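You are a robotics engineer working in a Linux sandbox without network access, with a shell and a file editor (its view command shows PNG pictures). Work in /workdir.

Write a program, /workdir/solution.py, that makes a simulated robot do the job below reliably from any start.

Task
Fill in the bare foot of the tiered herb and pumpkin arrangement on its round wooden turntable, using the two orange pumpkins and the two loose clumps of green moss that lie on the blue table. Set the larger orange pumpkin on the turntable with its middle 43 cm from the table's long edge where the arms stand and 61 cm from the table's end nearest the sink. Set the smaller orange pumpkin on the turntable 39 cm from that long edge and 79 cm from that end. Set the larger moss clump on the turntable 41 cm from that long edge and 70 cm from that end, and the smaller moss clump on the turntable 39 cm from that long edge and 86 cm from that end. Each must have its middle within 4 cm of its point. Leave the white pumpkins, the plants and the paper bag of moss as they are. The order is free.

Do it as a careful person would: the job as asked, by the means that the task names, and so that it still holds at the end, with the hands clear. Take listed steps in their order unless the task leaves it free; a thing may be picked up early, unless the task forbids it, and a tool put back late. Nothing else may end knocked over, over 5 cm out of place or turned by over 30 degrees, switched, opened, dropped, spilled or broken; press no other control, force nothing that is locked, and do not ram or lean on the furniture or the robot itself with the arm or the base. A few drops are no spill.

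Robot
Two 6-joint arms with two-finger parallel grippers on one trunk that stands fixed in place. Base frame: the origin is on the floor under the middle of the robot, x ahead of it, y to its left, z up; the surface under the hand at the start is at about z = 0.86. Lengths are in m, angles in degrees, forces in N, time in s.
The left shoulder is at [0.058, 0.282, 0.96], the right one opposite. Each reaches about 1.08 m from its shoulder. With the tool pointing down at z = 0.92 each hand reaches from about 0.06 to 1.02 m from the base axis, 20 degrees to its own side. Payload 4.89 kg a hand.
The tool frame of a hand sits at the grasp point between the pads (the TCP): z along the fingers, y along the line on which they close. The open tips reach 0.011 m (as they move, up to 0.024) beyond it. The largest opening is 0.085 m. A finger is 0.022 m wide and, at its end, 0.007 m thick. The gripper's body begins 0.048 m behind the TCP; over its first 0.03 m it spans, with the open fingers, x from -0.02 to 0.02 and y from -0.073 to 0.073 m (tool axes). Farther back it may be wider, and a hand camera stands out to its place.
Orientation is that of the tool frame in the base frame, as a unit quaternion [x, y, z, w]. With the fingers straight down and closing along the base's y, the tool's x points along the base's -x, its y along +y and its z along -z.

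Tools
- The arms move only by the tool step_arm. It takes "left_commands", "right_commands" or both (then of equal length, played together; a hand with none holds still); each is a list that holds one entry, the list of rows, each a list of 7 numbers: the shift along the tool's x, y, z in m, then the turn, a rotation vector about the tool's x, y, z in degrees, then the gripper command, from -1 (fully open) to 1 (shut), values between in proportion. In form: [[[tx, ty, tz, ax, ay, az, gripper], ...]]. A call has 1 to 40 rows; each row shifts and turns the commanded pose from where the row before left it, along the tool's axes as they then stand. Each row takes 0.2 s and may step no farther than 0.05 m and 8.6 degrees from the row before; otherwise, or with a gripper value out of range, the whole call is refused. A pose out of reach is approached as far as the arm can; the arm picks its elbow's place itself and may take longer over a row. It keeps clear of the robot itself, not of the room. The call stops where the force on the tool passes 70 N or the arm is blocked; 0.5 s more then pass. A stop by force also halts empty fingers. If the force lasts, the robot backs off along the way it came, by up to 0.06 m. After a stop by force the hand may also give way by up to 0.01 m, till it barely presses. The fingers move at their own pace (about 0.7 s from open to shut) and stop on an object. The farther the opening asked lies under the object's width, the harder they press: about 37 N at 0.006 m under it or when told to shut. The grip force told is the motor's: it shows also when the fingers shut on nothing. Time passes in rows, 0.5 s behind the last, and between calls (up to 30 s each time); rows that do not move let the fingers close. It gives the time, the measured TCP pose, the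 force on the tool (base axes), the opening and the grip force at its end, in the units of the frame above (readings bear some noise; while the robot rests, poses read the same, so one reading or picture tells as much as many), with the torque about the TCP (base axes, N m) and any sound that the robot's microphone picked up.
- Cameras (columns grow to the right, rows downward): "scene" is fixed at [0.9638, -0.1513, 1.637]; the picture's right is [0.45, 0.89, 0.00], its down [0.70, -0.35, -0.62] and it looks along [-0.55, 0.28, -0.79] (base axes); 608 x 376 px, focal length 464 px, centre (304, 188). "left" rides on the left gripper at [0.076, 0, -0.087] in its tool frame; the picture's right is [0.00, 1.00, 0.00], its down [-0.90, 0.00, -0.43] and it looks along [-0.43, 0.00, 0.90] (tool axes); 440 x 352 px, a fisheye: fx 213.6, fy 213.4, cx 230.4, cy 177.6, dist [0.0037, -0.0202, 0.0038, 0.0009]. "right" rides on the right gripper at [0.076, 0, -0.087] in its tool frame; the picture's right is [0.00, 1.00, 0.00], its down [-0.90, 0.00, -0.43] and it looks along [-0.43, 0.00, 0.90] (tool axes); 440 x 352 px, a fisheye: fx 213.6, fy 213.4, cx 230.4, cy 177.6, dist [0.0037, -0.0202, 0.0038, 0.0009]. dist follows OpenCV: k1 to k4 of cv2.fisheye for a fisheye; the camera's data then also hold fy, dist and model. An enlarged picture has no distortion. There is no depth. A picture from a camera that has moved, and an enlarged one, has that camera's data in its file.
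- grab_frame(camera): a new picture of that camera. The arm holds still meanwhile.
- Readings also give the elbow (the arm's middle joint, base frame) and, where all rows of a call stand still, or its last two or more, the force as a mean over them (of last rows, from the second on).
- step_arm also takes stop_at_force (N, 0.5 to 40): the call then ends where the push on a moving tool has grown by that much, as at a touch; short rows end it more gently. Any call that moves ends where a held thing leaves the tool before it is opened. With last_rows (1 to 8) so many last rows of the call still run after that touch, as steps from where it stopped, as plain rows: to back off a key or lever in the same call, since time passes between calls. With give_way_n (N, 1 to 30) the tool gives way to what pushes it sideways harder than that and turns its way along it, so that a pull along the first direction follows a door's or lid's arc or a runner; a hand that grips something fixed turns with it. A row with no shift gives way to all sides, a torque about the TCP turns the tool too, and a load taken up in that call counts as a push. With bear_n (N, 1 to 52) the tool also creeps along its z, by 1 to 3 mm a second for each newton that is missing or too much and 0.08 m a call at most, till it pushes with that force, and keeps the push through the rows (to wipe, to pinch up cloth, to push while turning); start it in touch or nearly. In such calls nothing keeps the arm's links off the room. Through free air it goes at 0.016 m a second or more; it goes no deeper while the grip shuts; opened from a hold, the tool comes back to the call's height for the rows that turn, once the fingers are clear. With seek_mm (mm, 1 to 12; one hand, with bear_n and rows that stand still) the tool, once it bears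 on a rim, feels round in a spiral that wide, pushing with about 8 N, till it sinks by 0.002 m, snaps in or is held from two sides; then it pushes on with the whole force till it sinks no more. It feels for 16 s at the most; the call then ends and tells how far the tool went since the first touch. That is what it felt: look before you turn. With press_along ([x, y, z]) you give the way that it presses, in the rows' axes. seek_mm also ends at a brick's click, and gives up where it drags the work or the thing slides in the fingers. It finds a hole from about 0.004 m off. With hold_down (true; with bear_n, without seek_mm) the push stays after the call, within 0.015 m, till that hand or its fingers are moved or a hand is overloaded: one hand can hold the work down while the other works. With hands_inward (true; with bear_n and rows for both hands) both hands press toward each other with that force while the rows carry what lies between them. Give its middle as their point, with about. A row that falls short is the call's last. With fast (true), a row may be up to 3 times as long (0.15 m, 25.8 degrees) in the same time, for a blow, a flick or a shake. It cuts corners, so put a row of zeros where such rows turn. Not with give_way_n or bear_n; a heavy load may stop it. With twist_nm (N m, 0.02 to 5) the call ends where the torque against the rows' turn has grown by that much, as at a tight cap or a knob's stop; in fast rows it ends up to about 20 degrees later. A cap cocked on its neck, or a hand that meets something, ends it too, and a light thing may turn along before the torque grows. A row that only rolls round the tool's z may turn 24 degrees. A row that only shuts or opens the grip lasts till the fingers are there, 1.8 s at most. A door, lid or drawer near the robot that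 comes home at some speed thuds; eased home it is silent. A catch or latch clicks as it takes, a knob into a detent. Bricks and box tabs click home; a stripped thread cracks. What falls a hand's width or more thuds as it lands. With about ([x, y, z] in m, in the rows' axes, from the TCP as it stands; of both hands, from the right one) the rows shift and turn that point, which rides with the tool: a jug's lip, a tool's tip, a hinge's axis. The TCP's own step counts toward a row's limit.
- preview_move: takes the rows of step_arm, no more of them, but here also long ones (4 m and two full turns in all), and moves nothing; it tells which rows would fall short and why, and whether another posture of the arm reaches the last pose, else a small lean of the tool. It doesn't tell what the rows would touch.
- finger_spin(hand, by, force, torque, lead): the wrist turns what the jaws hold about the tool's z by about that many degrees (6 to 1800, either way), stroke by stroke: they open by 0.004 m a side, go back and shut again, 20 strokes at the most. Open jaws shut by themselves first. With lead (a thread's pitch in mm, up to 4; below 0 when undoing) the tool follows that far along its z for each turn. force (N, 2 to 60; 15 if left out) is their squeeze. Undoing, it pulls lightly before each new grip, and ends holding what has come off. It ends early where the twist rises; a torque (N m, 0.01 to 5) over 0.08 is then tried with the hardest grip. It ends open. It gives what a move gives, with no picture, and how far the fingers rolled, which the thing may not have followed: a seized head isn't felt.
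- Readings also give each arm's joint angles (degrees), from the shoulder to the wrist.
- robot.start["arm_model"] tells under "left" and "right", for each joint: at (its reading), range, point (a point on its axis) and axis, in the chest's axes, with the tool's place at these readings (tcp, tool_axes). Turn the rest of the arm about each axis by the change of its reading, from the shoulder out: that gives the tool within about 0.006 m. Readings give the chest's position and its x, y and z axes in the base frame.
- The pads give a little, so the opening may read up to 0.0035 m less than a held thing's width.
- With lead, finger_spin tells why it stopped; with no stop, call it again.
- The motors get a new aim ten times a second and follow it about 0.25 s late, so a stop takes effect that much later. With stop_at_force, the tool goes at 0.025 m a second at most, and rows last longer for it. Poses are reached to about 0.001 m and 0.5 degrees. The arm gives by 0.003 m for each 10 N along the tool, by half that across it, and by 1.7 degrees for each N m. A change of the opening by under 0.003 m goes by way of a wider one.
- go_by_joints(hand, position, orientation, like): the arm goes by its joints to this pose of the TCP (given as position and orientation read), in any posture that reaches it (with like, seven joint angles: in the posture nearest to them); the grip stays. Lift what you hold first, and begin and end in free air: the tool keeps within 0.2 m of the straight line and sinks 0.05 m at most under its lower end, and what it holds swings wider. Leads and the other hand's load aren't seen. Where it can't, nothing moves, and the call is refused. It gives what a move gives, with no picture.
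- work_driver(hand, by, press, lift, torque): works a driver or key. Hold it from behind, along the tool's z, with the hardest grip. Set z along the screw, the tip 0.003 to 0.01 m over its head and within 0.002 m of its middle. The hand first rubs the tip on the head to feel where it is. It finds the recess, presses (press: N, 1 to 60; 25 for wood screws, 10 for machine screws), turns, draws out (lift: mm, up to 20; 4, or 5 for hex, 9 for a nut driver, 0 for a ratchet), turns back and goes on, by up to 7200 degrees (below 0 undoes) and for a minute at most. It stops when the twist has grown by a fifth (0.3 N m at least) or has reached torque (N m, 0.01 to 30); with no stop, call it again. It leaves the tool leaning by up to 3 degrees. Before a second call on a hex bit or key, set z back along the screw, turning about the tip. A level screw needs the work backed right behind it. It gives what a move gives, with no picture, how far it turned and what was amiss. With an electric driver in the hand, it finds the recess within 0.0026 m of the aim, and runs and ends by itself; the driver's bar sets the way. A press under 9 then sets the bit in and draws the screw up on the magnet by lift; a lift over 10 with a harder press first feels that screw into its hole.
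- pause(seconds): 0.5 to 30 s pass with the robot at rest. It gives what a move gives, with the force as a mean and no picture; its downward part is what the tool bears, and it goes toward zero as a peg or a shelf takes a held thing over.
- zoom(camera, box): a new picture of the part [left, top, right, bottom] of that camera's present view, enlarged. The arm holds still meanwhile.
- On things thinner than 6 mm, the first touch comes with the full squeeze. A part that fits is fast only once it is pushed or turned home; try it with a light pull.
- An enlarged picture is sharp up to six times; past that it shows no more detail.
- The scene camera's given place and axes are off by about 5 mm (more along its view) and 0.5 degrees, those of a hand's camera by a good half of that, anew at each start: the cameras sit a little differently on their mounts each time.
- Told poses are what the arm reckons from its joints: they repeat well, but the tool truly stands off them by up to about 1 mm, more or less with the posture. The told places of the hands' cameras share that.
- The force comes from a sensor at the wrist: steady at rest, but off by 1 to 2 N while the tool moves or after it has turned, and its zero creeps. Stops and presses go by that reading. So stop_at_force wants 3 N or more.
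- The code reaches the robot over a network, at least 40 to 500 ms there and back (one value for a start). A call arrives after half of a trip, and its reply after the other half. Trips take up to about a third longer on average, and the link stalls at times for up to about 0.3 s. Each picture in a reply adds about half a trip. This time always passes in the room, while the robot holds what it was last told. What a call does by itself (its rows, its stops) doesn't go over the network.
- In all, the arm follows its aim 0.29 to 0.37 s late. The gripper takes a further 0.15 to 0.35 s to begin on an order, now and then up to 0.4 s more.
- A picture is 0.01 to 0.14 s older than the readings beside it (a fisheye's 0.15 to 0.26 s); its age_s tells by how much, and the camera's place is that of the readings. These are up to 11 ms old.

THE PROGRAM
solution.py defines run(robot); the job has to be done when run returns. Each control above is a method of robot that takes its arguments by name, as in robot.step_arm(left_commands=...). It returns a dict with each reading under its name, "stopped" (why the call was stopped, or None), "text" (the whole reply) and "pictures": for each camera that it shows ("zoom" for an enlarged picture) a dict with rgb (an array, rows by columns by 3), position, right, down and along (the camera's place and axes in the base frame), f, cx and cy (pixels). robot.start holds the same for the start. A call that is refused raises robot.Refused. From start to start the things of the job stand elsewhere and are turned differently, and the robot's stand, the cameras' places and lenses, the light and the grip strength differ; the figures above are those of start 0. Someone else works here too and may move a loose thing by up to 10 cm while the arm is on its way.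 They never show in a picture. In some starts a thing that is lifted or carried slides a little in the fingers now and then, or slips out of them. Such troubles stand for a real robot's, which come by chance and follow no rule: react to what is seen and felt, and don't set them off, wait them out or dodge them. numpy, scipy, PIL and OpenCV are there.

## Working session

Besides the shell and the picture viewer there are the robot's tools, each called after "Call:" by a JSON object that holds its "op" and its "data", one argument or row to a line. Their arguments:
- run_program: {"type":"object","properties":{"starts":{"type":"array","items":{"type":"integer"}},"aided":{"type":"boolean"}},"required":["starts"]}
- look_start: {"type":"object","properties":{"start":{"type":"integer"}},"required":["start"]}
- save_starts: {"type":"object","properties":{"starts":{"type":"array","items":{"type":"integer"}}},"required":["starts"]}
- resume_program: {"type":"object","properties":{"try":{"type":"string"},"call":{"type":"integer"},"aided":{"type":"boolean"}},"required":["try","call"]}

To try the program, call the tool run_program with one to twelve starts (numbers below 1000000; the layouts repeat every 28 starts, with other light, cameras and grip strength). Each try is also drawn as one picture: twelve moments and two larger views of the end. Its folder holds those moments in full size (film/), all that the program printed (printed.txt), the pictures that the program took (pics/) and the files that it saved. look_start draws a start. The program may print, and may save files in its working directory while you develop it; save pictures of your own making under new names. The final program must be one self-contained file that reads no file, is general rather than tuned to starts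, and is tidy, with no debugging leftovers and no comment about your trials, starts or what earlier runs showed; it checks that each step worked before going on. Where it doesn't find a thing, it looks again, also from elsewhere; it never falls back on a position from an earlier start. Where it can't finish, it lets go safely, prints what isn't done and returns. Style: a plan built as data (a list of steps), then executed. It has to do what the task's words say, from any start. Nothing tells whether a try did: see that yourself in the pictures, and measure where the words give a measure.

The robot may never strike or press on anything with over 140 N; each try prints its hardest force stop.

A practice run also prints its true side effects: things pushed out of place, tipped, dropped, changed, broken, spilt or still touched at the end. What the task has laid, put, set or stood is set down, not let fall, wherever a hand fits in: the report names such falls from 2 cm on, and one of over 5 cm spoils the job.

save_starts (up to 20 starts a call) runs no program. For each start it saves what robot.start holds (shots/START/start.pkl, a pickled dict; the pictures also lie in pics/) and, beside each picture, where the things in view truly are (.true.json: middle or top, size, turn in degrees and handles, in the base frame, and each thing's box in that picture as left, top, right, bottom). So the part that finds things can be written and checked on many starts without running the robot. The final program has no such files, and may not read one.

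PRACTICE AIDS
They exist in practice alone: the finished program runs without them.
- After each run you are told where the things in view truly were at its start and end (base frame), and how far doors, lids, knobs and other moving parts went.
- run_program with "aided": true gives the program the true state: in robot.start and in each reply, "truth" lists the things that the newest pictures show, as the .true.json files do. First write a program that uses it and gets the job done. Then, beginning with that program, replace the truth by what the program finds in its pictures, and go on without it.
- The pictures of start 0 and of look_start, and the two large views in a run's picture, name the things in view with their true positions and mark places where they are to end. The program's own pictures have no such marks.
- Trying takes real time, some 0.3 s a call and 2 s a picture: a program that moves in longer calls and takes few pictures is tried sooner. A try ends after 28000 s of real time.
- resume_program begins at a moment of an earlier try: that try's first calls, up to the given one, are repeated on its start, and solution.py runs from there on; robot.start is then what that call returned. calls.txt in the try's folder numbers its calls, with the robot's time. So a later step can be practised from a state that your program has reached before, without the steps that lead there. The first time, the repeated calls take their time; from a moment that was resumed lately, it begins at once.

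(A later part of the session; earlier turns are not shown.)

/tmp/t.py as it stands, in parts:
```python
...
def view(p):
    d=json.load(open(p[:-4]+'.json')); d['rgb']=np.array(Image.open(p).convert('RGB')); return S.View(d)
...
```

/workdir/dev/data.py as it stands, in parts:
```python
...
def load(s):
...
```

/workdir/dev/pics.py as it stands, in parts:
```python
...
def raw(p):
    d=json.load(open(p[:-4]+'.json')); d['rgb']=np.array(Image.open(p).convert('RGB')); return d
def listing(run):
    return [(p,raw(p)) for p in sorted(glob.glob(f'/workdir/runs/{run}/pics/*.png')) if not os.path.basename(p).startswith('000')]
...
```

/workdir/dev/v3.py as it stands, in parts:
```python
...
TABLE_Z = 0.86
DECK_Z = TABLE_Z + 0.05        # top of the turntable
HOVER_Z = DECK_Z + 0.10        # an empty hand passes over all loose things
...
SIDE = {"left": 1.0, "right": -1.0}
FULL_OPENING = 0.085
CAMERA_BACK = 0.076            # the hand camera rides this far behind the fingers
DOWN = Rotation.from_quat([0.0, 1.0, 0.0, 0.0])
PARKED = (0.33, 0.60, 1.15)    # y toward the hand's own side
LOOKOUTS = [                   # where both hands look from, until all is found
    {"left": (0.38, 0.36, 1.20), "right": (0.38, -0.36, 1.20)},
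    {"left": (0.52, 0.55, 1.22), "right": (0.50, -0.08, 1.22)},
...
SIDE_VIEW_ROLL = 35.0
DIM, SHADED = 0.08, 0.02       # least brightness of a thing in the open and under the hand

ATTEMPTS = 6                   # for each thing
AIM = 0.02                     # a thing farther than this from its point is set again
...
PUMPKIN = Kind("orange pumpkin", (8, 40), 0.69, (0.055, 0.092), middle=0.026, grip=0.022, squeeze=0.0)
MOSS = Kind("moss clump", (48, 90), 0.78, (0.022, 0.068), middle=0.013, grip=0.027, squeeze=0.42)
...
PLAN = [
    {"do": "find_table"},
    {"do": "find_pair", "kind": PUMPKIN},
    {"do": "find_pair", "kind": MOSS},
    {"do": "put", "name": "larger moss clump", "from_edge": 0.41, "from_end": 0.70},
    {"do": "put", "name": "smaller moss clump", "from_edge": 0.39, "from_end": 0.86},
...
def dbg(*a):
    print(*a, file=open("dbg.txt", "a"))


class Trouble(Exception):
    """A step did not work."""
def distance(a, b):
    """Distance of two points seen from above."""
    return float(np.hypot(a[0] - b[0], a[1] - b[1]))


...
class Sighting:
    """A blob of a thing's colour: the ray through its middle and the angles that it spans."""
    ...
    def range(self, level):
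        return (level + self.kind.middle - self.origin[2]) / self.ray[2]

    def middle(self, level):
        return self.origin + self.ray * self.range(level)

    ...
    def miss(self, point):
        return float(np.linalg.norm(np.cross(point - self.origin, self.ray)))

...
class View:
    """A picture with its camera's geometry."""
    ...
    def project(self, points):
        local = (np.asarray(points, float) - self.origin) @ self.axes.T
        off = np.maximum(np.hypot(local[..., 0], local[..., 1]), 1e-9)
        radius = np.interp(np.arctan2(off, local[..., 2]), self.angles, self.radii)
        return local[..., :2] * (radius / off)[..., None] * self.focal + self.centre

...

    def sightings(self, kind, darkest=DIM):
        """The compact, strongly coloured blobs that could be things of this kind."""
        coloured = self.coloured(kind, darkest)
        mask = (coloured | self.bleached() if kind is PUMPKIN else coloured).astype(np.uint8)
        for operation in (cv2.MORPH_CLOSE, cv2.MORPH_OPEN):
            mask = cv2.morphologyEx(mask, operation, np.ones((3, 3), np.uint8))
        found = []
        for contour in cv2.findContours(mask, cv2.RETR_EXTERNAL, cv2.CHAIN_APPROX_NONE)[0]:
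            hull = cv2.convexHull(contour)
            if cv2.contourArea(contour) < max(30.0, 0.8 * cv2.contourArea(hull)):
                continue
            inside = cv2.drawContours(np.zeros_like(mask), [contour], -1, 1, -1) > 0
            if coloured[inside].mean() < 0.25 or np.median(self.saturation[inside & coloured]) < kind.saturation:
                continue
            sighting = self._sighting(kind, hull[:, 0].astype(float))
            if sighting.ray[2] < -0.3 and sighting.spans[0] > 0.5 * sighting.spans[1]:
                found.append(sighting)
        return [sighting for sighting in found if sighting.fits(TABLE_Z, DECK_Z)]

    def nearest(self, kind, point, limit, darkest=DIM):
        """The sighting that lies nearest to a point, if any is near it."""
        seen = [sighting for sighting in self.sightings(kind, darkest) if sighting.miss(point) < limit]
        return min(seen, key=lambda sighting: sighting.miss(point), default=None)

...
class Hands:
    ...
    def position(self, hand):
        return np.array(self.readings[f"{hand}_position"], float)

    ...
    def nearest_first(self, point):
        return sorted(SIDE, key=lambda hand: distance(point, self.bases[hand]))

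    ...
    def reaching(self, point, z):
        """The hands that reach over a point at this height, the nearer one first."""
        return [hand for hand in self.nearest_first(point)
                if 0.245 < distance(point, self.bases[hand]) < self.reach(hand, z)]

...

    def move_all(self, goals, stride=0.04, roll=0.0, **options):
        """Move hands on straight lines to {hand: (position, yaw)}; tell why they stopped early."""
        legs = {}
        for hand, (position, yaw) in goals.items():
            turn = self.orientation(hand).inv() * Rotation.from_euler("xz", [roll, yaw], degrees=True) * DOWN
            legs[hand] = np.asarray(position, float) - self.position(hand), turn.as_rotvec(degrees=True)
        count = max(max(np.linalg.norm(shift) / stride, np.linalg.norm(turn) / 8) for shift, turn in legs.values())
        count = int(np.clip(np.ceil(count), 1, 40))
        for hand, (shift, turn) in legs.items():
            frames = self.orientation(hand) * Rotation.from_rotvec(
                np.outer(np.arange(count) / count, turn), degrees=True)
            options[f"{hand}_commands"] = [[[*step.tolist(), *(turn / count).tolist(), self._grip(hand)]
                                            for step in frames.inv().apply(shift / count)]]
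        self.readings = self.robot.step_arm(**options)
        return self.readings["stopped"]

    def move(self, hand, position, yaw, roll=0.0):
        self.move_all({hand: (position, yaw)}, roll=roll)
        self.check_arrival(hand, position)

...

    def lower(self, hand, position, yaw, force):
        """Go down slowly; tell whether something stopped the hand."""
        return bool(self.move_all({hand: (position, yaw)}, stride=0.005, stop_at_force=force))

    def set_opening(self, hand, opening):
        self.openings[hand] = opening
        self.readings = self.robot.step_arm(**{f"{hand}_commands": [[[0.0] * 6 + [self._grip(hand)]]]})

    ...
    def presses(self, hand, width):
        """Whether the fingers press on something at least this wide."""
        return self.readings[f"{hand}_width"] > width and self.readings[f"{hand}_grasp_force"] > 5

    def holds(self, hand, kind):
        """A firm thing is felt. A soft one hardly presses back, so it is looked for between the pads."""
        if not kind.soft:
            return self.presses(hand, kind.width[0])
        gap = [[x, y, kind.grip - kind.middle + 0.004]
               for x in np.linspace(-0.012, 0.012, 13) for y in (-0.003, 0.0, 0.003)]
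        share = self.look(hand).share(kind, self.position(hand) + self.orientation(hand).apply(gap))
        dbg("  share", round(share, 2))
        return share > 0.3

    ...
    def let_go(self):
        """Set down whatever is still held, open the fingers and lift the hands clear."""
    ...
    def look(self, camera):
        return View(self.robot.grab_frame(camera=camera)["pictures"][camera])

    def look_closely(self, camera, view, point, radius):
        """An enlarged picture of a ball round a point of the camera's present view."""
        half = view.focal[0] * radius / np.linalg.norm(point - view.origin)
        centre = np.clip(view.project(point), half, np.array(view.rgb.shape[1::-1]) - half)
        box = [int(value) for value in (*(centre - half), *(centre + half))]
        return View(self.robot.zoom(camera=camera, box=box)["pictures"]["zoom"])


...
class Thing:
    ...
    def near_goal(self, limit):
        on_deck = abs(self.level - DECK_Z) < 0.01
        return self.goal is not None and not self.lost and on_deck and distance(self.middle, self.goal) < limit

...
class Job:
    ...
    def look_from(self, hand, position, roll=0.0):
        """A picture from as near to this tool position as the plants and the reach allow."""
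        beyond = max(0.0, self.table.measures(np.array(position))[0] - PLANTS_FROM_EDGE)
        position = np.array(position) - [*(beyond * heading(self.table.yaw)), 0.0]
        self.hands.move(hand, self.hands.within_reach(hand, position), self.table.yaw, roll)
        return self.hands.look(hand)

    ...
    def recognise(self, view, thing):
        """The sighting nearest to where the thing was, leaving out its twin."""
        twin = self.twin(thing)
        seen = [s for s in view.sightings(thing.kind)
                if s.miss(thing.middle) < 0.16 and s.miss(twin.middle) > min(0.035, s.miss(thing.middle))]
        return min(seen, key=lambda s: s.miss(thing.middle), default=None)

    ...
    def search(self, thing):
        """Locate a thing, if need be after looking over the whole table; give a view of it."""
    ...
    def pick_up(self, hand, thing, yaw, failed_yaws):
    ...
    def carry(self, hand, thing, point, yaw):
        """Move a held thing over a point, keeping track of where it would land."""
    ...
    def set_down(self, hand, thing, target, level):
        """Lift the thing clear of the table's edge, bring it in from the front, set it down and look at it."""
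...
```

```bash
cd /workdir && sed -n 420,900p solution.py; cat dev/rimtest.py; cat dev/pics.py
```

```text
        self.park(*(other for other in SIDE if other != hand))
        self.rise(hand, HOVER_Z)

    def let_go(self):
        """Set down whatever is still held, open the fingers and lift the hands clear."""
        for hand in SIDE:
            if self.openings[hand] < MOSS.width[1] / 2 and (self.presses(hand, 0.004) or self.holds(hand, MOSS)):
                self.lower(hand, [*self.position(hand)[:2], TABLE_Z + 0.015], self.yaw(hand), force=4)
                self.set_opening(hand, FULL_OPENING)
            self.rise(hand, HOVER_Z)
            if self.openings[hand] < FULL_OPENING:
                self.set_opening(hand, FULL_OPENING)

    def look(self, camera):
        return View(self.robot.grab_frame(camera=camera)["pictures"][camera])

    def look_closely(self, camera, view, point, radius):
        """An enlarged picture of a ball round a point of the camera's present view."""
        half = view.focal[0] * radius / np.linalg.norm(point - view.origin)
        centre = np.clip(view.project(point), half, np.array(view.rgb.shape[1::-1]) - half)
        box = [int(value) for value in (*(centre - half), *(centre + half))]
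        return View(self.robot.zoom(camera=camera, box=box)["pictures"]["zoom"])


# ---------------------------------------------------------------- the job

@dataclass(eq=False)
class Thing:
    kind: Kind
    middle: np.ndarray          # where it was last seen
    width: float
    goal: np.ndarray = None
    lost: bool = False

    @property
    def level(self):
        return self.middle[2] - self.kind.middle

    @property
    def clear_opening(self):
        return min(FULL_OPENING, self.width + 0.025)

    @property
    def carry_z(self):
        return DECK_Z + CARRY_GAP + self.kind.grip

    def near_goal(self, limit):
        on_deck = abs(self.level - DECK_Z) < 0.01
        return self.goal is not None and not self.lost and on_deck and distance(self.middle, self.goal) < limit

    def outline(self):
        """Points that cover it, seen from above."""
        steps = np.arange(-self.width / 2, self.width / 2, 0.003)
        grid = np.stack(np.meshgrid(steps, steps), -1).reshape(-1, 2)
        return self.middle[:2] + grid[np.linalg.norm(grid, axis=1) < self.width / 2]


class Job:
    def __init__(self, robot):
        self.hands = Hands(robot)
        self.setbacks = (Trouble, robot.Refused)
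        self.table = None
        self.things = {}
        self.overviews = []

    # ------------------------------------------------------------ steps of the plan

    def find_table(self):
        views = []
        for lookout in LOOKOUTS:
            self.overviews = self.look_out(lookout)
            views += [view for view in self.overviews if view.fisheye]
            self.table = Table.seen_in(views)
            if self.table:
                dbg("  table", self.table.corner.round(3), round(self.table.yaw, 1))
                return
        raise Trouble("the table's edges were not found")

    def find_pair(self, kind):
        """Find the two things of a kind on the table and tell the larger from the smaller."""
        for lookout in [None, *LOOKOUTS[1:], LOOKOUTS[0]]:
            places = self.candidates(self.look_out(lookout) if lookout else self.overviews, kind)[:4]
            if len(places) < 2:
                continue
            # Where one camera can measure both, its errors drop out of the comparison.
            common = [hand for hand in self.hands.reaching(places[0], 1.2)
                      if hand in self.hands.reaching(places[1], 1.2)]
            pair = []
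            for place in places:
                thing = self.measure((common or self.hands.nearest_first(place))[0], kind, place)
                if thing and all(distance(thing.middle, other.middle) > 0.03 for other in pair):
                    pair.append(thing)
                if len(pair) == 2:
                    smaller, larger = (pair[index] for index in np.argsort(self.sizes(pair)))
                    self.things.update({f"smaller {kind.name}": smaller, f"larger {kind.name}": larger})
                    dbg("  ", kind.name, "L", larger.middle.round(3)[:2], "S", smaller.middle.round(3)[:2])
                    return
        raise Trouble(f"two {kind.name}s were not found")

    def put(self, name, from_edge, from_end):
        if name not in self.things:
            raise Trouble(f"the {name} was not found")
        self.things[name].goal = self.table.point(from_edge, from_end)
        if not self.bring_to_goal(name):
            raise Trouble(f"the {name} could not be set at its point")

    def inspect(self):
        """Look at everything once more, and set again what has moved since."""
        for _ in range(3):
            placed = {name: thing for name, thing in self.things.items() if thing.near_goal(TOLERANCE)}
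            if not placed:
                return
            centre = np.mean([thing.goal for thing in placed.values()], 0)
            hand = self.hands.nearest_first(centre)[0]
            self.hands.take_turn(hand)
            view = self.look_from(hand, [*centre, DECK_Z + 0.22])
            moved = []
            for name, thing in placed.items():
                sighting = self.recognise(view, thing)
                if sighting and distance(sighting.middle(DECK_Z), thing.goal) < AIM + 0.005:
                    thing.middle = sighting.middle(DECK_Z)
                else:
                    moved.append(name)
            dbg("  inspect", moved)
            if not moved:
                return
            for name in moved:
                self.bring_to_goal(name)

    # ------------------------------------------------------------ finding things

    def look_out(self, lookout):
        for hand in SIDE:
            self.hands.rise(hand, HOVER_Z)
        self.hands.move_all({hand: (position, 0.0) for hand, position in lookout.items()})
        return [self.hands.look(camera) for camera in (*SIDE, "scene")]

    def look_from(self, hand, position, roll=0.0):
        """A picture from as near to this tool position as the plants and the reach allow."""
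        beyond = max(0.0, self.table.measures(np.array(position))[0] - PLANTS_FROM_EDGE)
        position = np.array(position) - [*(beyond * heading(self.table.yaw)), 0.0]
        self.hands.move(hand, self.hands.within_reach(hand, position), self.table.yaw, roll)
        return self.hands.look(hand)

    def candidates(self, views, kind):
        """Places in front of the plants where such a thing shows, those seen most often first."""
        groups = []
        for place in (sighting.middle(TABLE_Z) for view in views for sighting in view.sightings(kind)):
            from_edge, from_end = self.table.measures(place)
            if -0.02 < from_edge < 0.6 and from_end > -0.02:
                group = next((group for group in groups if distance(group[0], place) < 0.045), None)
                if group:
                    group.append(place)
                else:
                    groups.append([place])
        return [group[0] for group in sorted(groups, key=len, reverse=True)]

    def measure(self, hand, kind, place):
        """Measure a thing on the table from straight above; None if there is none."""
        self.hands.take_turn(hand)
        for _ in range(4):
            view = self.look_from(hand, [place[0] + CAMERA_BACK, place[1], TABLE_Z + 0.27])
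            sighting = view.nearest(kind, place, 0.14)
            if not sighting:
                return None
            before, place = place, sighting.middle(TABLE_Z)
            if distance(place, before) < 0.03:
                sighting = self.hands.look_closely(hand, view, place, 0.07).nearest(kind, place, 0.01)
                if sighting and sighting.whole and sighting.fits(TABLE_Z):
                    return Thing(kind, place, float(np.sqrt(sighting.widths(TABLE_Z).prod())))
        return None

    def sizes(self, pair):
        """Numbers to rank two things by. Two that are about as wide are also compared from the side."""
        widths = np.array([thing.width for thing in pair])
        if widths.max() < 1.12 * widths.min():
            for hand in self.hands.nearest_first((pair[0].middle + pair[1].middle) / 2):
                heights = [self.height(hand, thing) for thing in pair]
                dbg("  heights", hand, heights, widths.round(4))
                if all(heights):
                    return widths ** 2 * heights
        return widths

    def height(self, hand, thing):
        """Measure how tall a thing on the table is, with the hand tilted beside it; None if it is hidden."""
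        self.hands.take_turn(hand)
        for ahead, aside in SIDE_VIEWS:
            position = [max(thing.middle[0] + ahead, 0.36), thing.middle[1] + SIDE[hand] * aside, HOVER_Z]
            view = self.look_from(hand, position, roll=-SIDE[hand] * SIDE_VIEW_ROLL)
            sighting = view.nearest(thing.kind, thing.middle, 0.04)
            if sighting:
                place = sighting.middle(TABLE_Z)
                sighting = self.hands.look_closely(hand, view, place, 0.07).nearest(thing.kind, place, 0.02)
            if (sighting and sighting.whole and sighting.ray[2] > -0.6
                    and abs(sighting.widths(TABLE_Z)[1] / thing.width - 1) < 0.12):
                return sighting.height(TABLE_Z)
        return None

    def twin(self, thing):
        return next(other for other in self.things.values() if other.kind is thing.kind and other is not thing)

    def recognise(self, view, thing):
        """The sighting nearest to where the thing was, leaving out its twin."""
        twin = self.twin(thing)
        seen = [s for s in view.sightings(thing.kind)
                if s.miss(thing.middle) < 0.16 and s.miss(twin.middle) > min(0.035, s.miss(thing.middle))]
        return min(seen, key=lambda s: s.miss(thing.middle), default=None)

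    def locate(self, thing):
        """Fix its place, and whether it is on the table or the turntable, from two sides."""
        for _ in range(3):
            hand = self.hands.nearest_first(thing.middle)[0]
            self.hands.take_turn(hand)
            sightings = []
            for aside in (0.09 * SIDE[hand], 0.0):
                view = self.look_from(hand, [thing.middle[0] + 0.06, thing.middle[1] + aside, HOVER_Z + 0.06])
                sightings.append(self.recognise(view, thing))
            first, second = sightings
            if not second:
                return None
            gaps = {level: first.miss(second.middle(level)) if first else np.inf for level in (TABLE_Z, DECK_Z)}
            level = min(gaps, key=gaps.get)
            before, thing.middle = thing.middle, second.middle(level)
            dbg("  locate", hand, thing.middle.round(4), {k: round(v, 4) for k, v in gaps.items()}, second.widths(level).round(4))
            if gaps[level] < 0.008 and distance(thing.middle, before) < 0.04:
                return view
        return None

    def search(self, thing):
        """Locate a thing, if need be after looking over the whole table; give a view of it."""
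        thing.lost = False
        last, view = thing.middle, self.locate(thing)
        if view:
            return view
        for lookout in LOOKOUTS:
            places = [place for place in self.candidates(self.look_out(lookout), thing.kind)
                      if distance(place, self.twin(thing).middle) > 0.06]
            for place in sorted(places, key=lambda place: distance(place, last))[:2]:
                thing.middle = place
                view = self.locate(thing)
                if view:
                    return view
        thing.middle, thing.lost = last, True
        raise Trouble("it is nowhere to be seen")

    # ------------------------------------------------------------ moving things

    def bring_to_goal(self, name):
        """Move a thing to its goal, beginning anew after a setback; tell whether it got there."""
        thing = self.things[name]
        failed_yaws = []
        for _ in range(ATTEMPTS):
            try:
                view = self.search(thing)
                if not thing.near_goal(AIM):
                    hand, target, level = self.route(thing)
                    yaw = roomiest_yaw(thing.middle, clutter_around(view, thing), self.table.yaw, failed_yaws)
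                    dbg(" ", name, hand, "yaw", round(yaw), "t", self.hands.readings["time_s"])
                    self.pick_up(hand, thing, yaw, failed_yaws)
                    self.set_down(hand, thing, target, level)
                if thing.near_goal(AIM):
                    break
            except self.setbacks as setback:
                print(f"The {name}: {setback}.")
                self.hands.let_go()
                if thing.lost:
                    break
        return thing.near_goal(TOLERANCE)

    def route(self, thing):
        """Which hand takes the thing, and where to: its goal, or a spot for the other hand."""
        takers, setters = (self.hands.reaching(point, thing.carry_z) for point in (thing.middle, thing.goal))
        for hand in takers:
            if hand in setters:
                return hand, thing.goal, DECK_Z
        spots = [self.table.point(from_edge, from_end)
                 for from_edge in (0.12, 0.2) for from_end in np.arange(0.3, 1.0, 0.04)]
        spots = [spot for spot in spots if len(self.hands.reaching(spot, thing.carry_z)) == 2]
        if not (takers and setters and spots):
            raise Trouble("it or its point is out of reach")
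        others = [other.middle for other in self.things.values() if other is not thing]
        return takers[0], max(spots, key=lambda spot: min(distance(spot, other) for other in others)), TABLE_Z

    def pick_up(self, hand, thing, yaw, failed_yaws):
        hands = self.hands
        hands.take_turn(hand)
        hands.move(hand, hands.within_reach(hand, [*thing.middle[:2], HOVER_Z]), yaw)
        hands.set_opening(hand, thing.clear_opening)
        hands.move(hand, [*thing.middle[:2], thing.level + 0.085], yaw)
        sighting = self.recognise(hands.look(hand), thing)
        if not sighting:
            raise Trouble("it is no longer under the hand")
        before, thing.middle = thing.middle, sighting.middle(thing.level)
        dbg("  hover", thing.middle.round(4))
        if distance(thing.middle, before) > 0.015:
            raise Trouble("it has moved")

        grip = np.array([*thing.middle[:2], thing.level + thing.kind.grip])
        hands.move(hand, [*grip[:2], thing.level + 0.075], yaw)
        if hands.lower(hand, grip, yaw, force=6) and hands.position(hand)[2] > grip[2] + 0.008:
            failed_yaws.append(yaw)
            raise Trouble("the fingers met something on the way down")
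        if not hands.look(hand).nearest(thing.kind, thing.middle, 0.015, SHADED):
            raise Trouble("it is not between the fingers")
        hands.set_opening(hand, thing.kind.squeeze * thing.width)
        dbg("  grip", hands.position(hand)[2], hands.readings[f"{hand}_width"], hands.readings[f"{hand}_grasp_force"], hands.readings[f"{hand}_wrist_force"])
        if not hands.holds(hand, thing.kind):
            failed_yaws.append(yaw)
            raise Trouble("the fingers did not get hold of it")

    def carry(self, hand, thing, point, yaw):
        """Move a held thing over a point, keeping track of where it would land."""
        hands = self.hands
        position = [*point, thing.carry_z]
        hands.move_all({hand: (position, yaw)}, stride=0.025)
        thing.middle = np.array([*hands.position(hand)[:2], TABLE_Z + thing.kind.middle])
        dbg("  carry", hands.position(hand).round(3), hands.readings[f"{hand}_width"], hands.readings[f"{hand}_grasp_force"], hands.readings["time_s"], hands.readings["stopped"])
        if not hands.holds(hand, thing.kind):
            raise Trouble("it slipped out of the fingers")
        hands.check_arrival(hand, position)

    def set_down(self, hand, thing, target, level):
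        """Lift the thing clear of the table's edge, bring it in from the front, set it down and look at it."""
        hands = self.hands
        inward = heading(self.table.yaw)
        tall = [other.outline() for other in self.things.values() if other is not thing and not other.kind.soft]
        yaw = roomiest_yaw(target, np.vstack([np.zeros((0, 2)), *tall]), self.table.yaw)
        margin = np.clip(0.09 - self.table.measures(thing.middle)[0], 0.0, 0.04)
        self.carry(hand, thing, hands.position(hand)[:2] + margin * inward, hands.yaw(hand))
        if level == DECK_Z:
            self.carry(hand, thing, target - 0.11 * inward, yaw)
        self.carry(hand, thing, target, yaw)

        resting = level + thing.kind.grip
        touched = hands.lower(hand, [*target, resting - 0.02], yaw, force=4)
        dbg("  touch", round(hands.position(hand)[2] - resting, 4), hands.readings[f"{hand}_width"], hands.readings[f"{hand}_grasp_force"], hands.readings[f"{hand}_wrist_force"])
        if touched and hands.position(hand)[2] > resting + 0.008 and hands.holds(hand, thing.kind):
            touched = hands.lower(hand, [*target, resting - 0.02], yaw, force=4)
            dbg("  touch again", hands.position(hand), hands.readings["stopped"])
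        if not touched:
            raise Trouble("nothing bears it at its point")
        hands.set_opening(hand, thing.clear_opening)
        hands.rise(hand, HOVER_Z + 0.02)
        thing.middle = np.array([*target, level + thing.kind.middle])
        sighting = self.recognise(hands.look(hand), thing)
        if not sighting:
            thing.middle[2] = TABLE_Z + thing.kind.middle
            raise Trouble("it is not where it was set down")
        thing.middle = sighting.middle(level)
        dbg("  placed", thing.middle.round(4), (thing.middle[:2] - target).round(4), sighting.widths(level).round(4))

    # ------------------------------------------------------------ running the plan

    def execute(self, plan):
        for step in plan:
            try:
                getattr(self, step["do"])(**{key: value for key, value in step.items() if key != "do"})
            except self.setbacks as setback:
                print(f"Step '{step['do']}' failed: {setback}.")
                self.hands.let_go()
                if self.table is None:
                    break
        self.hands.park(*SIDE)

    def report(self, plan):
        for name in (step["name"] for step in plan if step["do"] == "put"):
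            thing = self.things.get(name)
            if thing and thing.near_goal(TOLERANCE):
                print(f"Done: the {name} is {100 * distance(thing.middle, thing.goal):.1f} cm from its point.")
            else:
                print(f"Not done: the {name} is not at its point on the turntable.")


def run(robot):
    job = Job(robot)
    try:
        job.execute(PLAN)
    except robot.Refused as refusal:
        print(f"The robot refused to move: {refusal}")
    job.report(PLAN)

# ---- throwaway test: let each thing go over the rim once
import random
_carry=Job.carry
_done=set()
def carry(self,hand,thing,point,yaw):
    if thing.goal is not None and distance(point,thing.goal)<1e-6 and id(thing) not in _done:
        _done.add(id(thing))
        e,n=self.table.measures(np.array(thing.goal))
        rim=0.625-np.sqrt(0.09-(n-0.75)**2)
        off=random.choice((-0.028,-0.02,-0.012,-0.004))*(0.55 if thing.kind.soft else 1)
        _carry(self,hand,thing,self.table.point(rim+off,n),yaw)
        o=self.hands.openings[hand]
        self.hands.set_opening(hand,0.085); self.hands.robot.pause(seconds=1.0); self.hands.set_opening(hand,o)
        print('TEST drop',thing.kind.name,round(off,3))
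        raise Trouble("test drop")
    _carry(self,hand,thing,point,yaw)
Job.carry=carry
import sys,json,glob,os; sys.path.insert(0,'/workdir')
import numpy as np, cv2
from PIL import Image
def raw(p):
    d=json.load(open(p[:-4]+'.json')); d['rgb']=np.array(Image.open(p).convert('RGB')); return d
def listing(run):
    return [(p,raw(p)) for p in sorted(glob.glob(f'/workdir/runs/{run}/pics/*.png')) if not os.path.basename(p).startswith('000')]
def sheet(ims,cols=3,out='/workdir/v.png'):
    ims=[cv2.resize(i,(440,352)) if i.shape[:2]!=(352,440) else i for i in ims]
    while len(ims)%cols: ims.append(np.zeros_like(ims[0]))
    Image.fromarray(np.vstack([np.hstack(ims[i:i+cols]) for i in range(0,len(ims),cols)])).save(out)
```

View /workdir/start0/pics/000_scene.png

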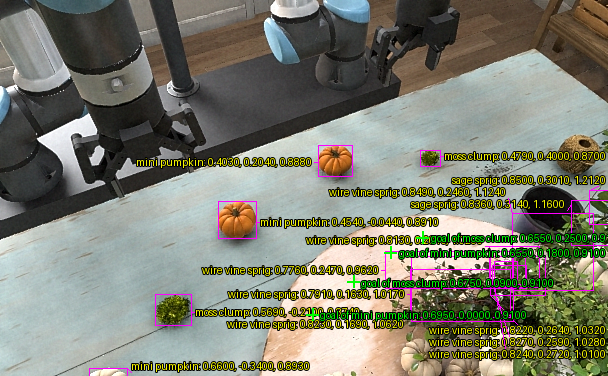

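```bash
cd /workdir && cat dev/data.py; ls runs | tr '\n' ' '; echo; python3 - <<'E'
import json,glob,collections,numpy as np,pickle
d=collections.defaultdict(list)
for s in range(28):
    t={}
    for f in glob.glob(f'shots/{s}/pics/*.true.json'):
        j=json.load(open(f))
        items=j if isinstance(j,list) else j.get('things',j)
        for it in items:
            t[it['name']]=it
    if s==0:
        for k,v in t.items(): print(k,{a:b for a,b in v.items() if a not in('name','box')})
st=pickle.load(open('shots/0/start.pkl','rb'))
print(st['arm_model']['left']['range'])
E
```

```text
import json,pickle,numpy as np,glob
def load(s):
    st=pickle.load(open(f'/workdir/shots/{s}/start.pkl','rb'))
    things={}
    for c in ['scene','left','right']:
        for t in json.load(open(f'/workdir/shots/{s}/pics/000_{c}.true.json'))['things']:
            if 'sprig' in t['name']: continue
            things[(t['name'],tuple(t.get('centre',t.get('top'))))]=t
    T={}
    for (n,c),t in things.items():
        if n=='turntable front': T['corner']=np.array(c[:2])-[0.41,0.73]
        if n=='moss clump': T['M' if t['top_z']>0.885 else 'm']=np.array(c)
        if n=='mini pumpkin' and c[2]<0.9 and t['size']==[0.071,0.072,0.062]: T['P']=np.array(c)
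        if n=='mini pumpkin' and c[2]<0.9 and t['size']==[0.072,0.072,0.057]: T['p']=np.array(c)
    return st,T
002_start1 004_start0 005_start0 009_start0 010_start0 010_start1 010_start2 011_start10 011_start12 011_start15 011_start23 011_start27 012_start103 012_start104 012_start105 012_start106 012_start107 012_start108 013_start113 013_start114 013_start115 013_start116 013_start117 013_start118 013_start119 013_start120 013_start121 013_start122 013_start128 013_start130 014_start117 014_start130 015_start117 015_start130 016_start103 016_start108 016_start117 016_start119 016_start130 017_start140 017_start141 017_start142 017_start147 
mini pumpkin {'centre': [0.66, -0.34, 0.893], 'size': [0.069, 0.074, 0.066], 'yaw': -27.0, 'tilt': 0, 'foot_top_z': [0.86, 0.926]}
turntable front {'top': [0.675, 0.12, 0.91], 'size': [0.26, 0.12], 'yaw': -90.0}
moss clump {'centre': [0.479, 0.4, 0.87], 'corners': [[0.494, 0.399, 0.872], [0.476, 0.419, 0.863], [0.465, 0.401, 0.875], [0.48, 0.382, 0.866]], 'top_z': 0.882}
wire vine sprig {'centre': [0.824, 0.272, 1.01], 'moves': 'turns', 'axis': [0.53, 0.85, 0.0], 'pivot': [0.87, 0.253, 1.032], 'now': 0.0, 'shut_open': [0.0, 80.0]}
sage sprig {'centre': [0.85, 0.301, 1.212], 'moves': 'turns', 'axis': [-0.01, 1.0, 0.0], 'pivot': [0.941, 0.308, 1.146], 'now': -0.1, 'shut_open': [0.0, 80.0]}
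[[-170.0, 170.0], [-95.0, 112.0], [0.0, 0.0], [2.0, 164.0], [-66.0, 273.0], [-170.0, 170.0], [-175.0, 175.0]]
```

```bash
cd /workdir && cat > dev/stem.py <<'E'
import sys,glob,os; sys.path.insert(0,'/workdir'); sys.path.insert(0,'/workdir/dev')
import numpy as np, cv2, pickle
from pics import *
import v3 as S
out=[]
for run in sorted(os.listdir('runs')):
    if int(run[:3])<11: continue
    for p,pic in listing(run):
        if pic.get('model')!='fisheye': continue
        v=S.View(pic)
        if not (1.0<v.origin[2]<1.17) or abs(v.axes[0][2])>0.1: continue
        for s in v.sightings(S.PUMPKIN):
            if s.ray[2]<-0.93 and s.whole and 0.1<s.range(S.TABLE_Z):
                out.append((run,os.path.basename(p),s))
pickle.dump([(r,p,s.origin,s.ray,s.spans) for r,p,s in out],open('dev/stem.pkl','wb'))
print(len(out))
E
time python3 dev/stem.py; cat > dev/stem2.py <<'E'
import sys,glob,os; sys.path.insert(0,'/workdir'); sys.path.insert(0,'/workdir/dev')
import numpy as np, cv2, pickle
from pics import *
import v3 as S
rows=[]
for r,p,o,ray,spans in pickle.load(open('dev/stem.pkl','rb')):
    v=S.View(raw(f'runs/{r}/pics/{p}'))
    a=np.cross(ray,v.axes[1]); a/=np.linalg.norm(a); b=np.cross(ray,a)
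    g=np.linspace(-1.2,1.2,72); X,Y=np.meshgrid(g,g); R=spans[1]/2
    pts=o+ray+R*(X[...,None]*a+Y[...,None]*b)
    px=v.project(pts).astype(np.float32)
    rm=lambda im:cv2.remap(im,px[...,0],px[...,1],cv2.INTER_LINEAR)
    val,hue,sat=rm(v.value),rm(v.hue),rm(v.saturation); rgb=rm(v.rgb)
    disc=np.hypot(X,Y)<0.7
    dark=(val<0.55*np.median(val[disc]))
    olive=(hue>np.median(hue[disc])+6)&(val<0.75*np.median(val[disc]))
    rows.append((r,p,dark[disc].mean(),olive[disc].mean(),rgb,o[2],ray[2]))
pickle.dump(rows,open('dev/stem2.pkl','wb'))
rows.sort(key=lambda x:x[3])
ims=[]
for r in rows[:96]:
    im=cv2.resize(r[4],(84,84)); cv2.putText(im,f'{r[2]:.2f} {r[3]:.3f}',(0,9),0,0.35,(255,255,255)); cv2.putText(im,r[0][-3:]+' '+r[1][:3],(0,82),0,0.35,(0,255,255)); ims.append(im)
Image.fromarray(np.vstack([np.hstack(ims[i:i+12]) for i in range(0,96,12)])).save('v.png')
E
python3 dev/stem2.py
```

```text
205
real	0m16.148s
user	0m14.464s
sys	0m1.051s
```

View /workdir/v.png

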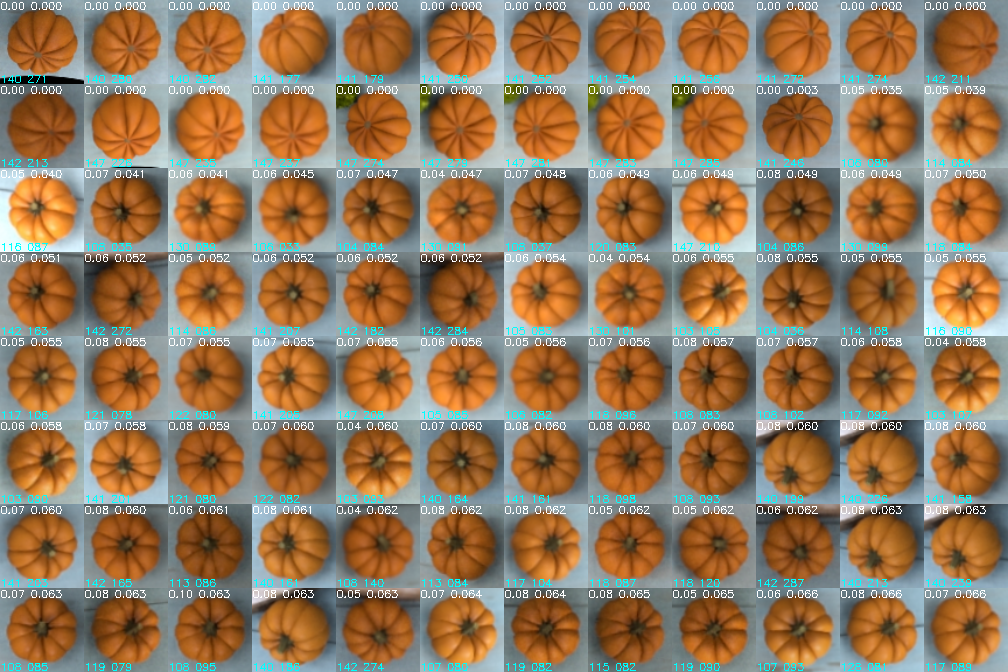

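```bash
cd /workdir && cat > dev/stem3.py <<'E'
import sys,glob,os; sys.path.insert(0,'/workdir'); sys.path.insert(0,'/workdir/dev')
import numpy as np, cv2, pickle
from data import load
import v3 as S
def share(v,s):
    R=s.spans[1]/2
    cols,rows=np.meshgrid(np.arange(v.rgb.shape[1]),np.arange(v.rgb.shape[0]))
    rays=v.rays(np.stack([cols,rows],-1))
    disc=rays@s.ray>np.cos(0.7*R)
    hue,val=v.hue[disc],v.value[disc]
    return ((hue>np.median(hue)+6)&(val<0.75*np.median(val))).mean(), disc.sum()
res=[]
for n in range(100):
    st,T=load(n)
    for c in ('left','right'):
        v=S.View(st['pictures'][c])
        for k in 'Pp':
            if k in T:
                s=v.nearest(S.PUMPKIN,T[k],0.02)
                if s and s.whole and s.ray[2]<-0.88:
                    res.append((*share(v,s),n,c,round(s.ray[2],2)))
res.sort(); print(len(res)); print(res[:12])
from pics import raw
r2=[]
for r,p,o,ray,spans in pickle.load(open('dev/stem.pkl','rb')):
    v=S.View(raw(f'runs/{r}/pics/{p}'))
    r2.append(round(share(v,S.Sighting(S.PUMPKIN,o,ray,spans,True))[0],3))
print(sorted(r2)[:40])
E
python3 dev/stem3.py
```

```text
132
[(np.float64(0.009876543209876543), np.int64(405), 47, 'right', np.float64(-0.9)), (np.float64(0.011764705882352941), np.int64(425), 87, 'right', np.float64(-0.9)), (np.float64(0.012), np.int64(500), 41, 'right', np.float64(-0.92)), (np.float64(0.013972055888223553), np.int64(501), 33, 'right', np.float64(-0.96)), (np.float64(0.014678899082568808), np.int64(545), 42, 'right', np.float64(-0.95)), (np.float64(0.01870748299319728), np.int64(588), 46, 'right', np.float64(-0.99)), (np.float64(0.024671052631578948), np.int64(608), 31, 'right', np.float64(-0.89)), (np.float64(0.02510460251046025), np.int64(478), 78, 'right', np.float64(-0.92)), (np.float64(0.02510460251046025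), np.int64(478), 89, 'right', np.float64(-0.94)), (np.float64(0.025611175785797437), np.int64(859), 14, 'right', np.float64(-0.92)), (np.float64(0.0265210608424337), np.int64(641), 90, 'right', np.float64(-0.93)), (np.float64(0.026785714285714284), np.int64(448), 69, 'right', np.float64(-0.89))]
[np.float64(0.0), np.float64(0.0), np.float64(0.0), np.float64(0.0), np.float64(0.0), np.float64(0.0), np.float64(0.0), np.float64(0.0), np.float64(0.0), np.float64(0.0), np.float64(0.0), np.float64(0.0), np.float64(0.0), np.float64(0.0), np.float64(0.0), np.float64(0.0), np.float64(0.0), np.float64(0.0), np.float64(0.0), np.float64(0.0), np.float64(0.0), np.float64(0.003), np.float64(0.038), np.float64(0.04), np.float64(0.04), np.float64(0.041), np.float64(0.043), np.float64(0.044), np.float64(0.047), np.float64(0.048), np.float64(0.048), np.float64(0.048), np.float64(0.049), np.float64(0.049), np.float64(0.049), np.float64(0.049), np.float64(0.049), np.float64(0.05), np.float64(0.051), np.float64(0.052)]
```

```bash
cd /workdir && cp dev/v3.py dev/v4.py && python3 - <<'E'
p='dev/v4.py'; s=open(p).read()
def rep(a,b,n=1):
    global s
    assert s.count(a)==n,(a,s.count(a))
    s=s.replace(a,b)

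rep('''DOWN = Rotation.from_quat([0.0, 1.0, 0.0, 0.0])
''','''DOWN = Rotation.from_quat([0.0, 1.0, 0.0, 0.0])
UPRIGHT = (0.0, 0.0)           # a lean is the hand's roll and pitch away from DOWN
TURN_OVER = ((0.0, -35.0), (0.0, 60.0))   # the leans that take and release an overturned pumpkin
''')
rep('ATTEMPTS = 6  ','ATTEMPTS = 8  ')
rep('''    def sightings(self, kind, darkest=DIM):
''','''    def shows_stem(self, sighting):
        """Whether a pumpkin has a darker, greener patch near its middle."""
        pixels = np.moveaxis(np.indices(self.hue.shape)[::-1], 0, -1)
        disc = self.rays(pixels) @ sighting.ray > np.cos(0.35 * sighting.spans[1])
        hue, value = self.hue[disc], self.value[disc]
        share = np.mean((hue > np.percentile(hue, 30) + 6) & (value < 0.75 * np.median(value)))
        dbg("  stem", round(share, 3))
        return share > 0.012

    def sightings(self, kind, darkest=DIM):
''')
rep('def move_all(self, goals, stride=0.04, roll=0.0, **options):','def move_all(self, goals, stride=0.04, lean=UPRIGHT, **options):')
rep('Rotation.from_euler("xz", [roll, yaw], degrees=True)','Rotation.from_euler("xyz", [*lean, yaw], degrees=True)')
rep('''    def move(self, hand, position, yaw, roll=0.0):
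        self.move_all({hand: (position, yaw)}, roll=roll)
''','''    def move(self, hand, position, yaw, lean=UPRIGHT):
        self.move_all({hand: (position, yaw)}, lean=lean)
''')
rep('''    def lower(self, hand, position, yaw, force):
        """Go down slowly; tell whether something stopped the hand."""
        return bool(self.move_all({hand: (position, yaw)}, stride=0.005, stop_at_force=force))
''','''    def lower(self, hand, position, yaw, force, lean=UPRIGHT):
        """Go down slowly; tell whether something stopped the hand."""
        return bool(self.move_all({hand: (position, yaw)}, stride=0.005, lean=lean, stop_at_force=force))
''')
rep('''        """A firm thing is felt. A soft one hardly presses back, so it is looked for between the pads."""
        if not kind.soft:
            return self.presses(hand, kind.width[0])
''','''        """A firm thing is felt. A soft one may hardly press back, so it is also looked for between the pads."""
        if not kind.soft:
            return self.presses(hand, kind.width[0])
        if self.readings[f"{hand}_grasp_force"] > 1.5:
            return True
''')
rep('''    lost: bool = False

''','''    lost: bool = False
    overturned: bool = False

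''')
rep('''        on_deck = abs(self.level - DECK_Z) < 0.01
        return self.goal is not None and not self.lost and on_deck and distance(self.middle, self.goal) < limit
''','''        if self.goal is None or self.lost or self.overturned:
            return False
        return self.on_deck and distance(self.middle, self.goal) < limit
''')
rep('''    @property
    def clear_opening(self):
''','''    @property
    def on_deck(self):
        return abs(self.level - DECK_Z) < 0.01

    @property
    def clear_opening(self):
''')
rep('def look_from(self, hand, position, roll=0.0):','def look_from(self, hand, position, lean=UPRIGHT):')
rep('self.table.yaw, roll)','self.table.yaw, lean)')
rep('roll=-SIDE[hand] * SIDE_VIEW_ROLL)','lean=(-SIDE[hand] * SIDE_VIEW_ROLL, 0.0))')
rep('''    def recognise(self, view, thing):''','''    def recognise(self, view, thing, darkest=DIM):''')
rep('seen = [s for s in view.sightings(thing.kind)\n','seen = [s for s in view.sightings(thing.kind, darkest)\n')
rep('''            if gaps[level] < 0.008 and distance(thing.middle, before) < 0.04:
                return view
        return None
''','''            if gaps[level] < 0.008 and distance(thing.middle, before) < 0.04:
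                thing.overturned = thing.kind is PUMPKIN and self.lacks_stem(hand, view, second, thing.middle)
                return view
        return None

    def lacks_stem(self, hand, view, sighting, place):
        """Whether a pumpkin shows no stem from above, not even in an enlarged picture."""
        if view.shows_stem(sighting):
            return False
        close = self.hands.look_closely(hand, view, place, 0.07)
        sighting = close.nearest(PUMPKIN, place, 0.015)
        return bool(sighting) and not close.shows_stem(sighting)
''')
rep('''                if not thing.near_goal(AIM):
                    hand, target, level = self.route(thing)
''','''                if thing.overturned and distance(thing.middle, self.free_spot(thing)) < 0.07:
                    self.turn_over(thing)
                elif not thing.near_goal(AIM):
                    hand, target, level = self.route(thing)
''')
a=s.index('    def route(self, thing):'); b=s.index('    def pick_up(')
s=s[:a]+'''    def free_spot(self, thing):
        """The place on the table in front of the arms that is farthest from the other things."""
        spots = [self.table.point(0.15, from_end) for from_end in np.arange(0.3, 1.0, 0.04)]
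        spots = [spot for spot in spots if len(self.hands.reaching(spot, thing.carry_z)) == 2]
        if not spots:
            raise Trouble("no free spot is within reach")
        others = [other.middle for other in self.things.values() if other is not thing]
        return max(spots, key=lambda spot: min(distance(spot, other) for other in others))

    def route(self, thing):
        """Which hand takes the thing, and where to: its goal, or a spot to turn it over or to change hands."""
        takers, setters = (self.hands.reaching(point, thing.carry_z) for point in (thing.middle, thing.goal))
        if not (takers and setters):
            raise Trouble("it or its point is out of reach")
        for hand in takers:
            if hand in setters and not thing.overturned:
                return hand, thing.goal, DECK_Z
        return takers[0], self.free_spot(thing), TABLE_Z

'''+s[b:]
rep('def pick_up(self, hand, thing, yaw, failed_yaws):','def pick_up(self, hand, thing, yaw, failed_yaws, lean=UPRIGHT):')
a=s.index('        grip = np.array([*thing.middle[:2], thing.level + thing.kind.grip])'); b=s.index('    def carry(')
s=s[:a]+'''        # An overturned pumpkin is propped up by its stem.
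        grip = np.array([*thing.middle[:2], thing.level + thing.kind.grip + 0.006 * thing.overturned])
        hands.move(hand, [*grip[:2], thing.level + 0.075], yaw, lean)
        failed_yaws.append(yaw)
        if hands.lower(hand, grip, yaw, force=6, lean=lean) and hands.position(hand)[2] > grip[2] + 0.008:
            raise Trouble("the fingers met something on the way down")
        sighting = self.recognise(hands.look(hand), thing, SHADED)
        if sighting and sighting.miss(thing.middle) > 0.015:
            raise Trouble("it is not between the fingers")
        hands.set_opening(hand, thing.kind.squeeze * thing.width)
        dbg("  grip", hands.position(hand)[2], hands.readings[f"{hand}_width"], hands.readings[f"{hand}_grasp_force"], hands.readings[f"{hand}_wrist_force"])
        if not hands.holds(hand, thing.kind):
            hands.set_opening(hand, thing.clear_opening)
            raise Trouble("the fingers did not get hold of it")
        failed_yaws.remove(yaw)

    def turn_over(self, thing):
        """Grip an overturned pumpkin aslant and tip it past its side, so that it rolls onto its foot."""
        hands = self.hands
        hand = hands.nearest_first(thing.middle)[0]
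        yaw = self.table.yaw + 90 * SIDE[hand]
        self.pick_up(hand, thing, yaw, [], TURN_OVER[0])
        place = thing.middle[:2]
        for lean in TURN_OVER:
            hands.move(hand, [*place, TABLE_Z + 0.06], yaw, lean)
            if not hands.holds(hand, thing.kind):
                raise Trouble("it slipped out of the fingers")
        hands.lower(hand, [*place, TABLE_Z + 0.025], yaw, force=4, lean=lean)
        dbg("  turned", hands.position(hand), hands.readings["stopped"], hands.readings[f"{hand}_joint angles"])
        hands.set_opening(hand, FULL_OPENING)
        hands.move(hand, [*place, HOVER_Z], yaw, lean)

'''+s[b:]
rep('''        self.carry(hand, thing, hands.position(hand)[:2] + margin * inward, hands.yaw(hand))
        if level == DECK_Z:
            self.carry(hand, thing, target - 0.11 * inward, yaw)
        self.carry(hand, thing, target, yaw)
''','''        start = hands.position(hand)[:2] + margin * inward
        on_deck = [point for point, up in ((start, thing.on_deck), (target, level == DECK_Z)) if up]
        fronts = [point - 0.11 * inward for point in on_deck if distance(start, target) > 0.06]
        self.carry(hand, thing, start, hands.yaw(hand))
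        for point in (*fronts, target):
            self.carry(hand, thing, point, yaw)
''')
open(p,'w').write(s)
E
cat > dev/fliptest.py <<'E'

# ---- throwaway test: overturn each pumpkin with the turn-over move first; moss skipped
PLAN[:]=[p for p in PLAN if p.get('kind') is not MOSS and 'moss' not in p.get('name','')]
Job.sizes=lambda self,pair:[t.width for t in pair]
_btg=Job.bring_to_goal
_done=set()
def btg(self,name):
    thing=self.things[name]
    if name not in _done:
        _done.add(name)
        try:
            self.search(thing)
            hand=self.hands.nearest_first(thing.middle)[0]
            self.pick_up(hand,thing,self.table.yaw,[])
            self.set_down(hand,thing,self.free_spot(thing),TABLE_Z)
            for _ in range(2):
                self.search(thing)
                if thing.overturned: break
                global TURN_OVER
                keep=TURN_OVER; TURN_OVER=((0.,-38.),(0.,70.))
                try: self.turn_over(thing)
                finally: TURN_OVER=keep
            self.search(thing)
            print('TEST',name,'overturned',thing.overturned)
        except Trouble as e:
            print('TEST setup',e); self.hands.let_go()
    return _btg(self,name)
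Job.bring_to_goal=btg
E
cat dev/v4.py dev/fliptest.py > solution.py; python3 -c "import ast;ast.parse(open('solution.py').read())"
```

```text
(no output)
```

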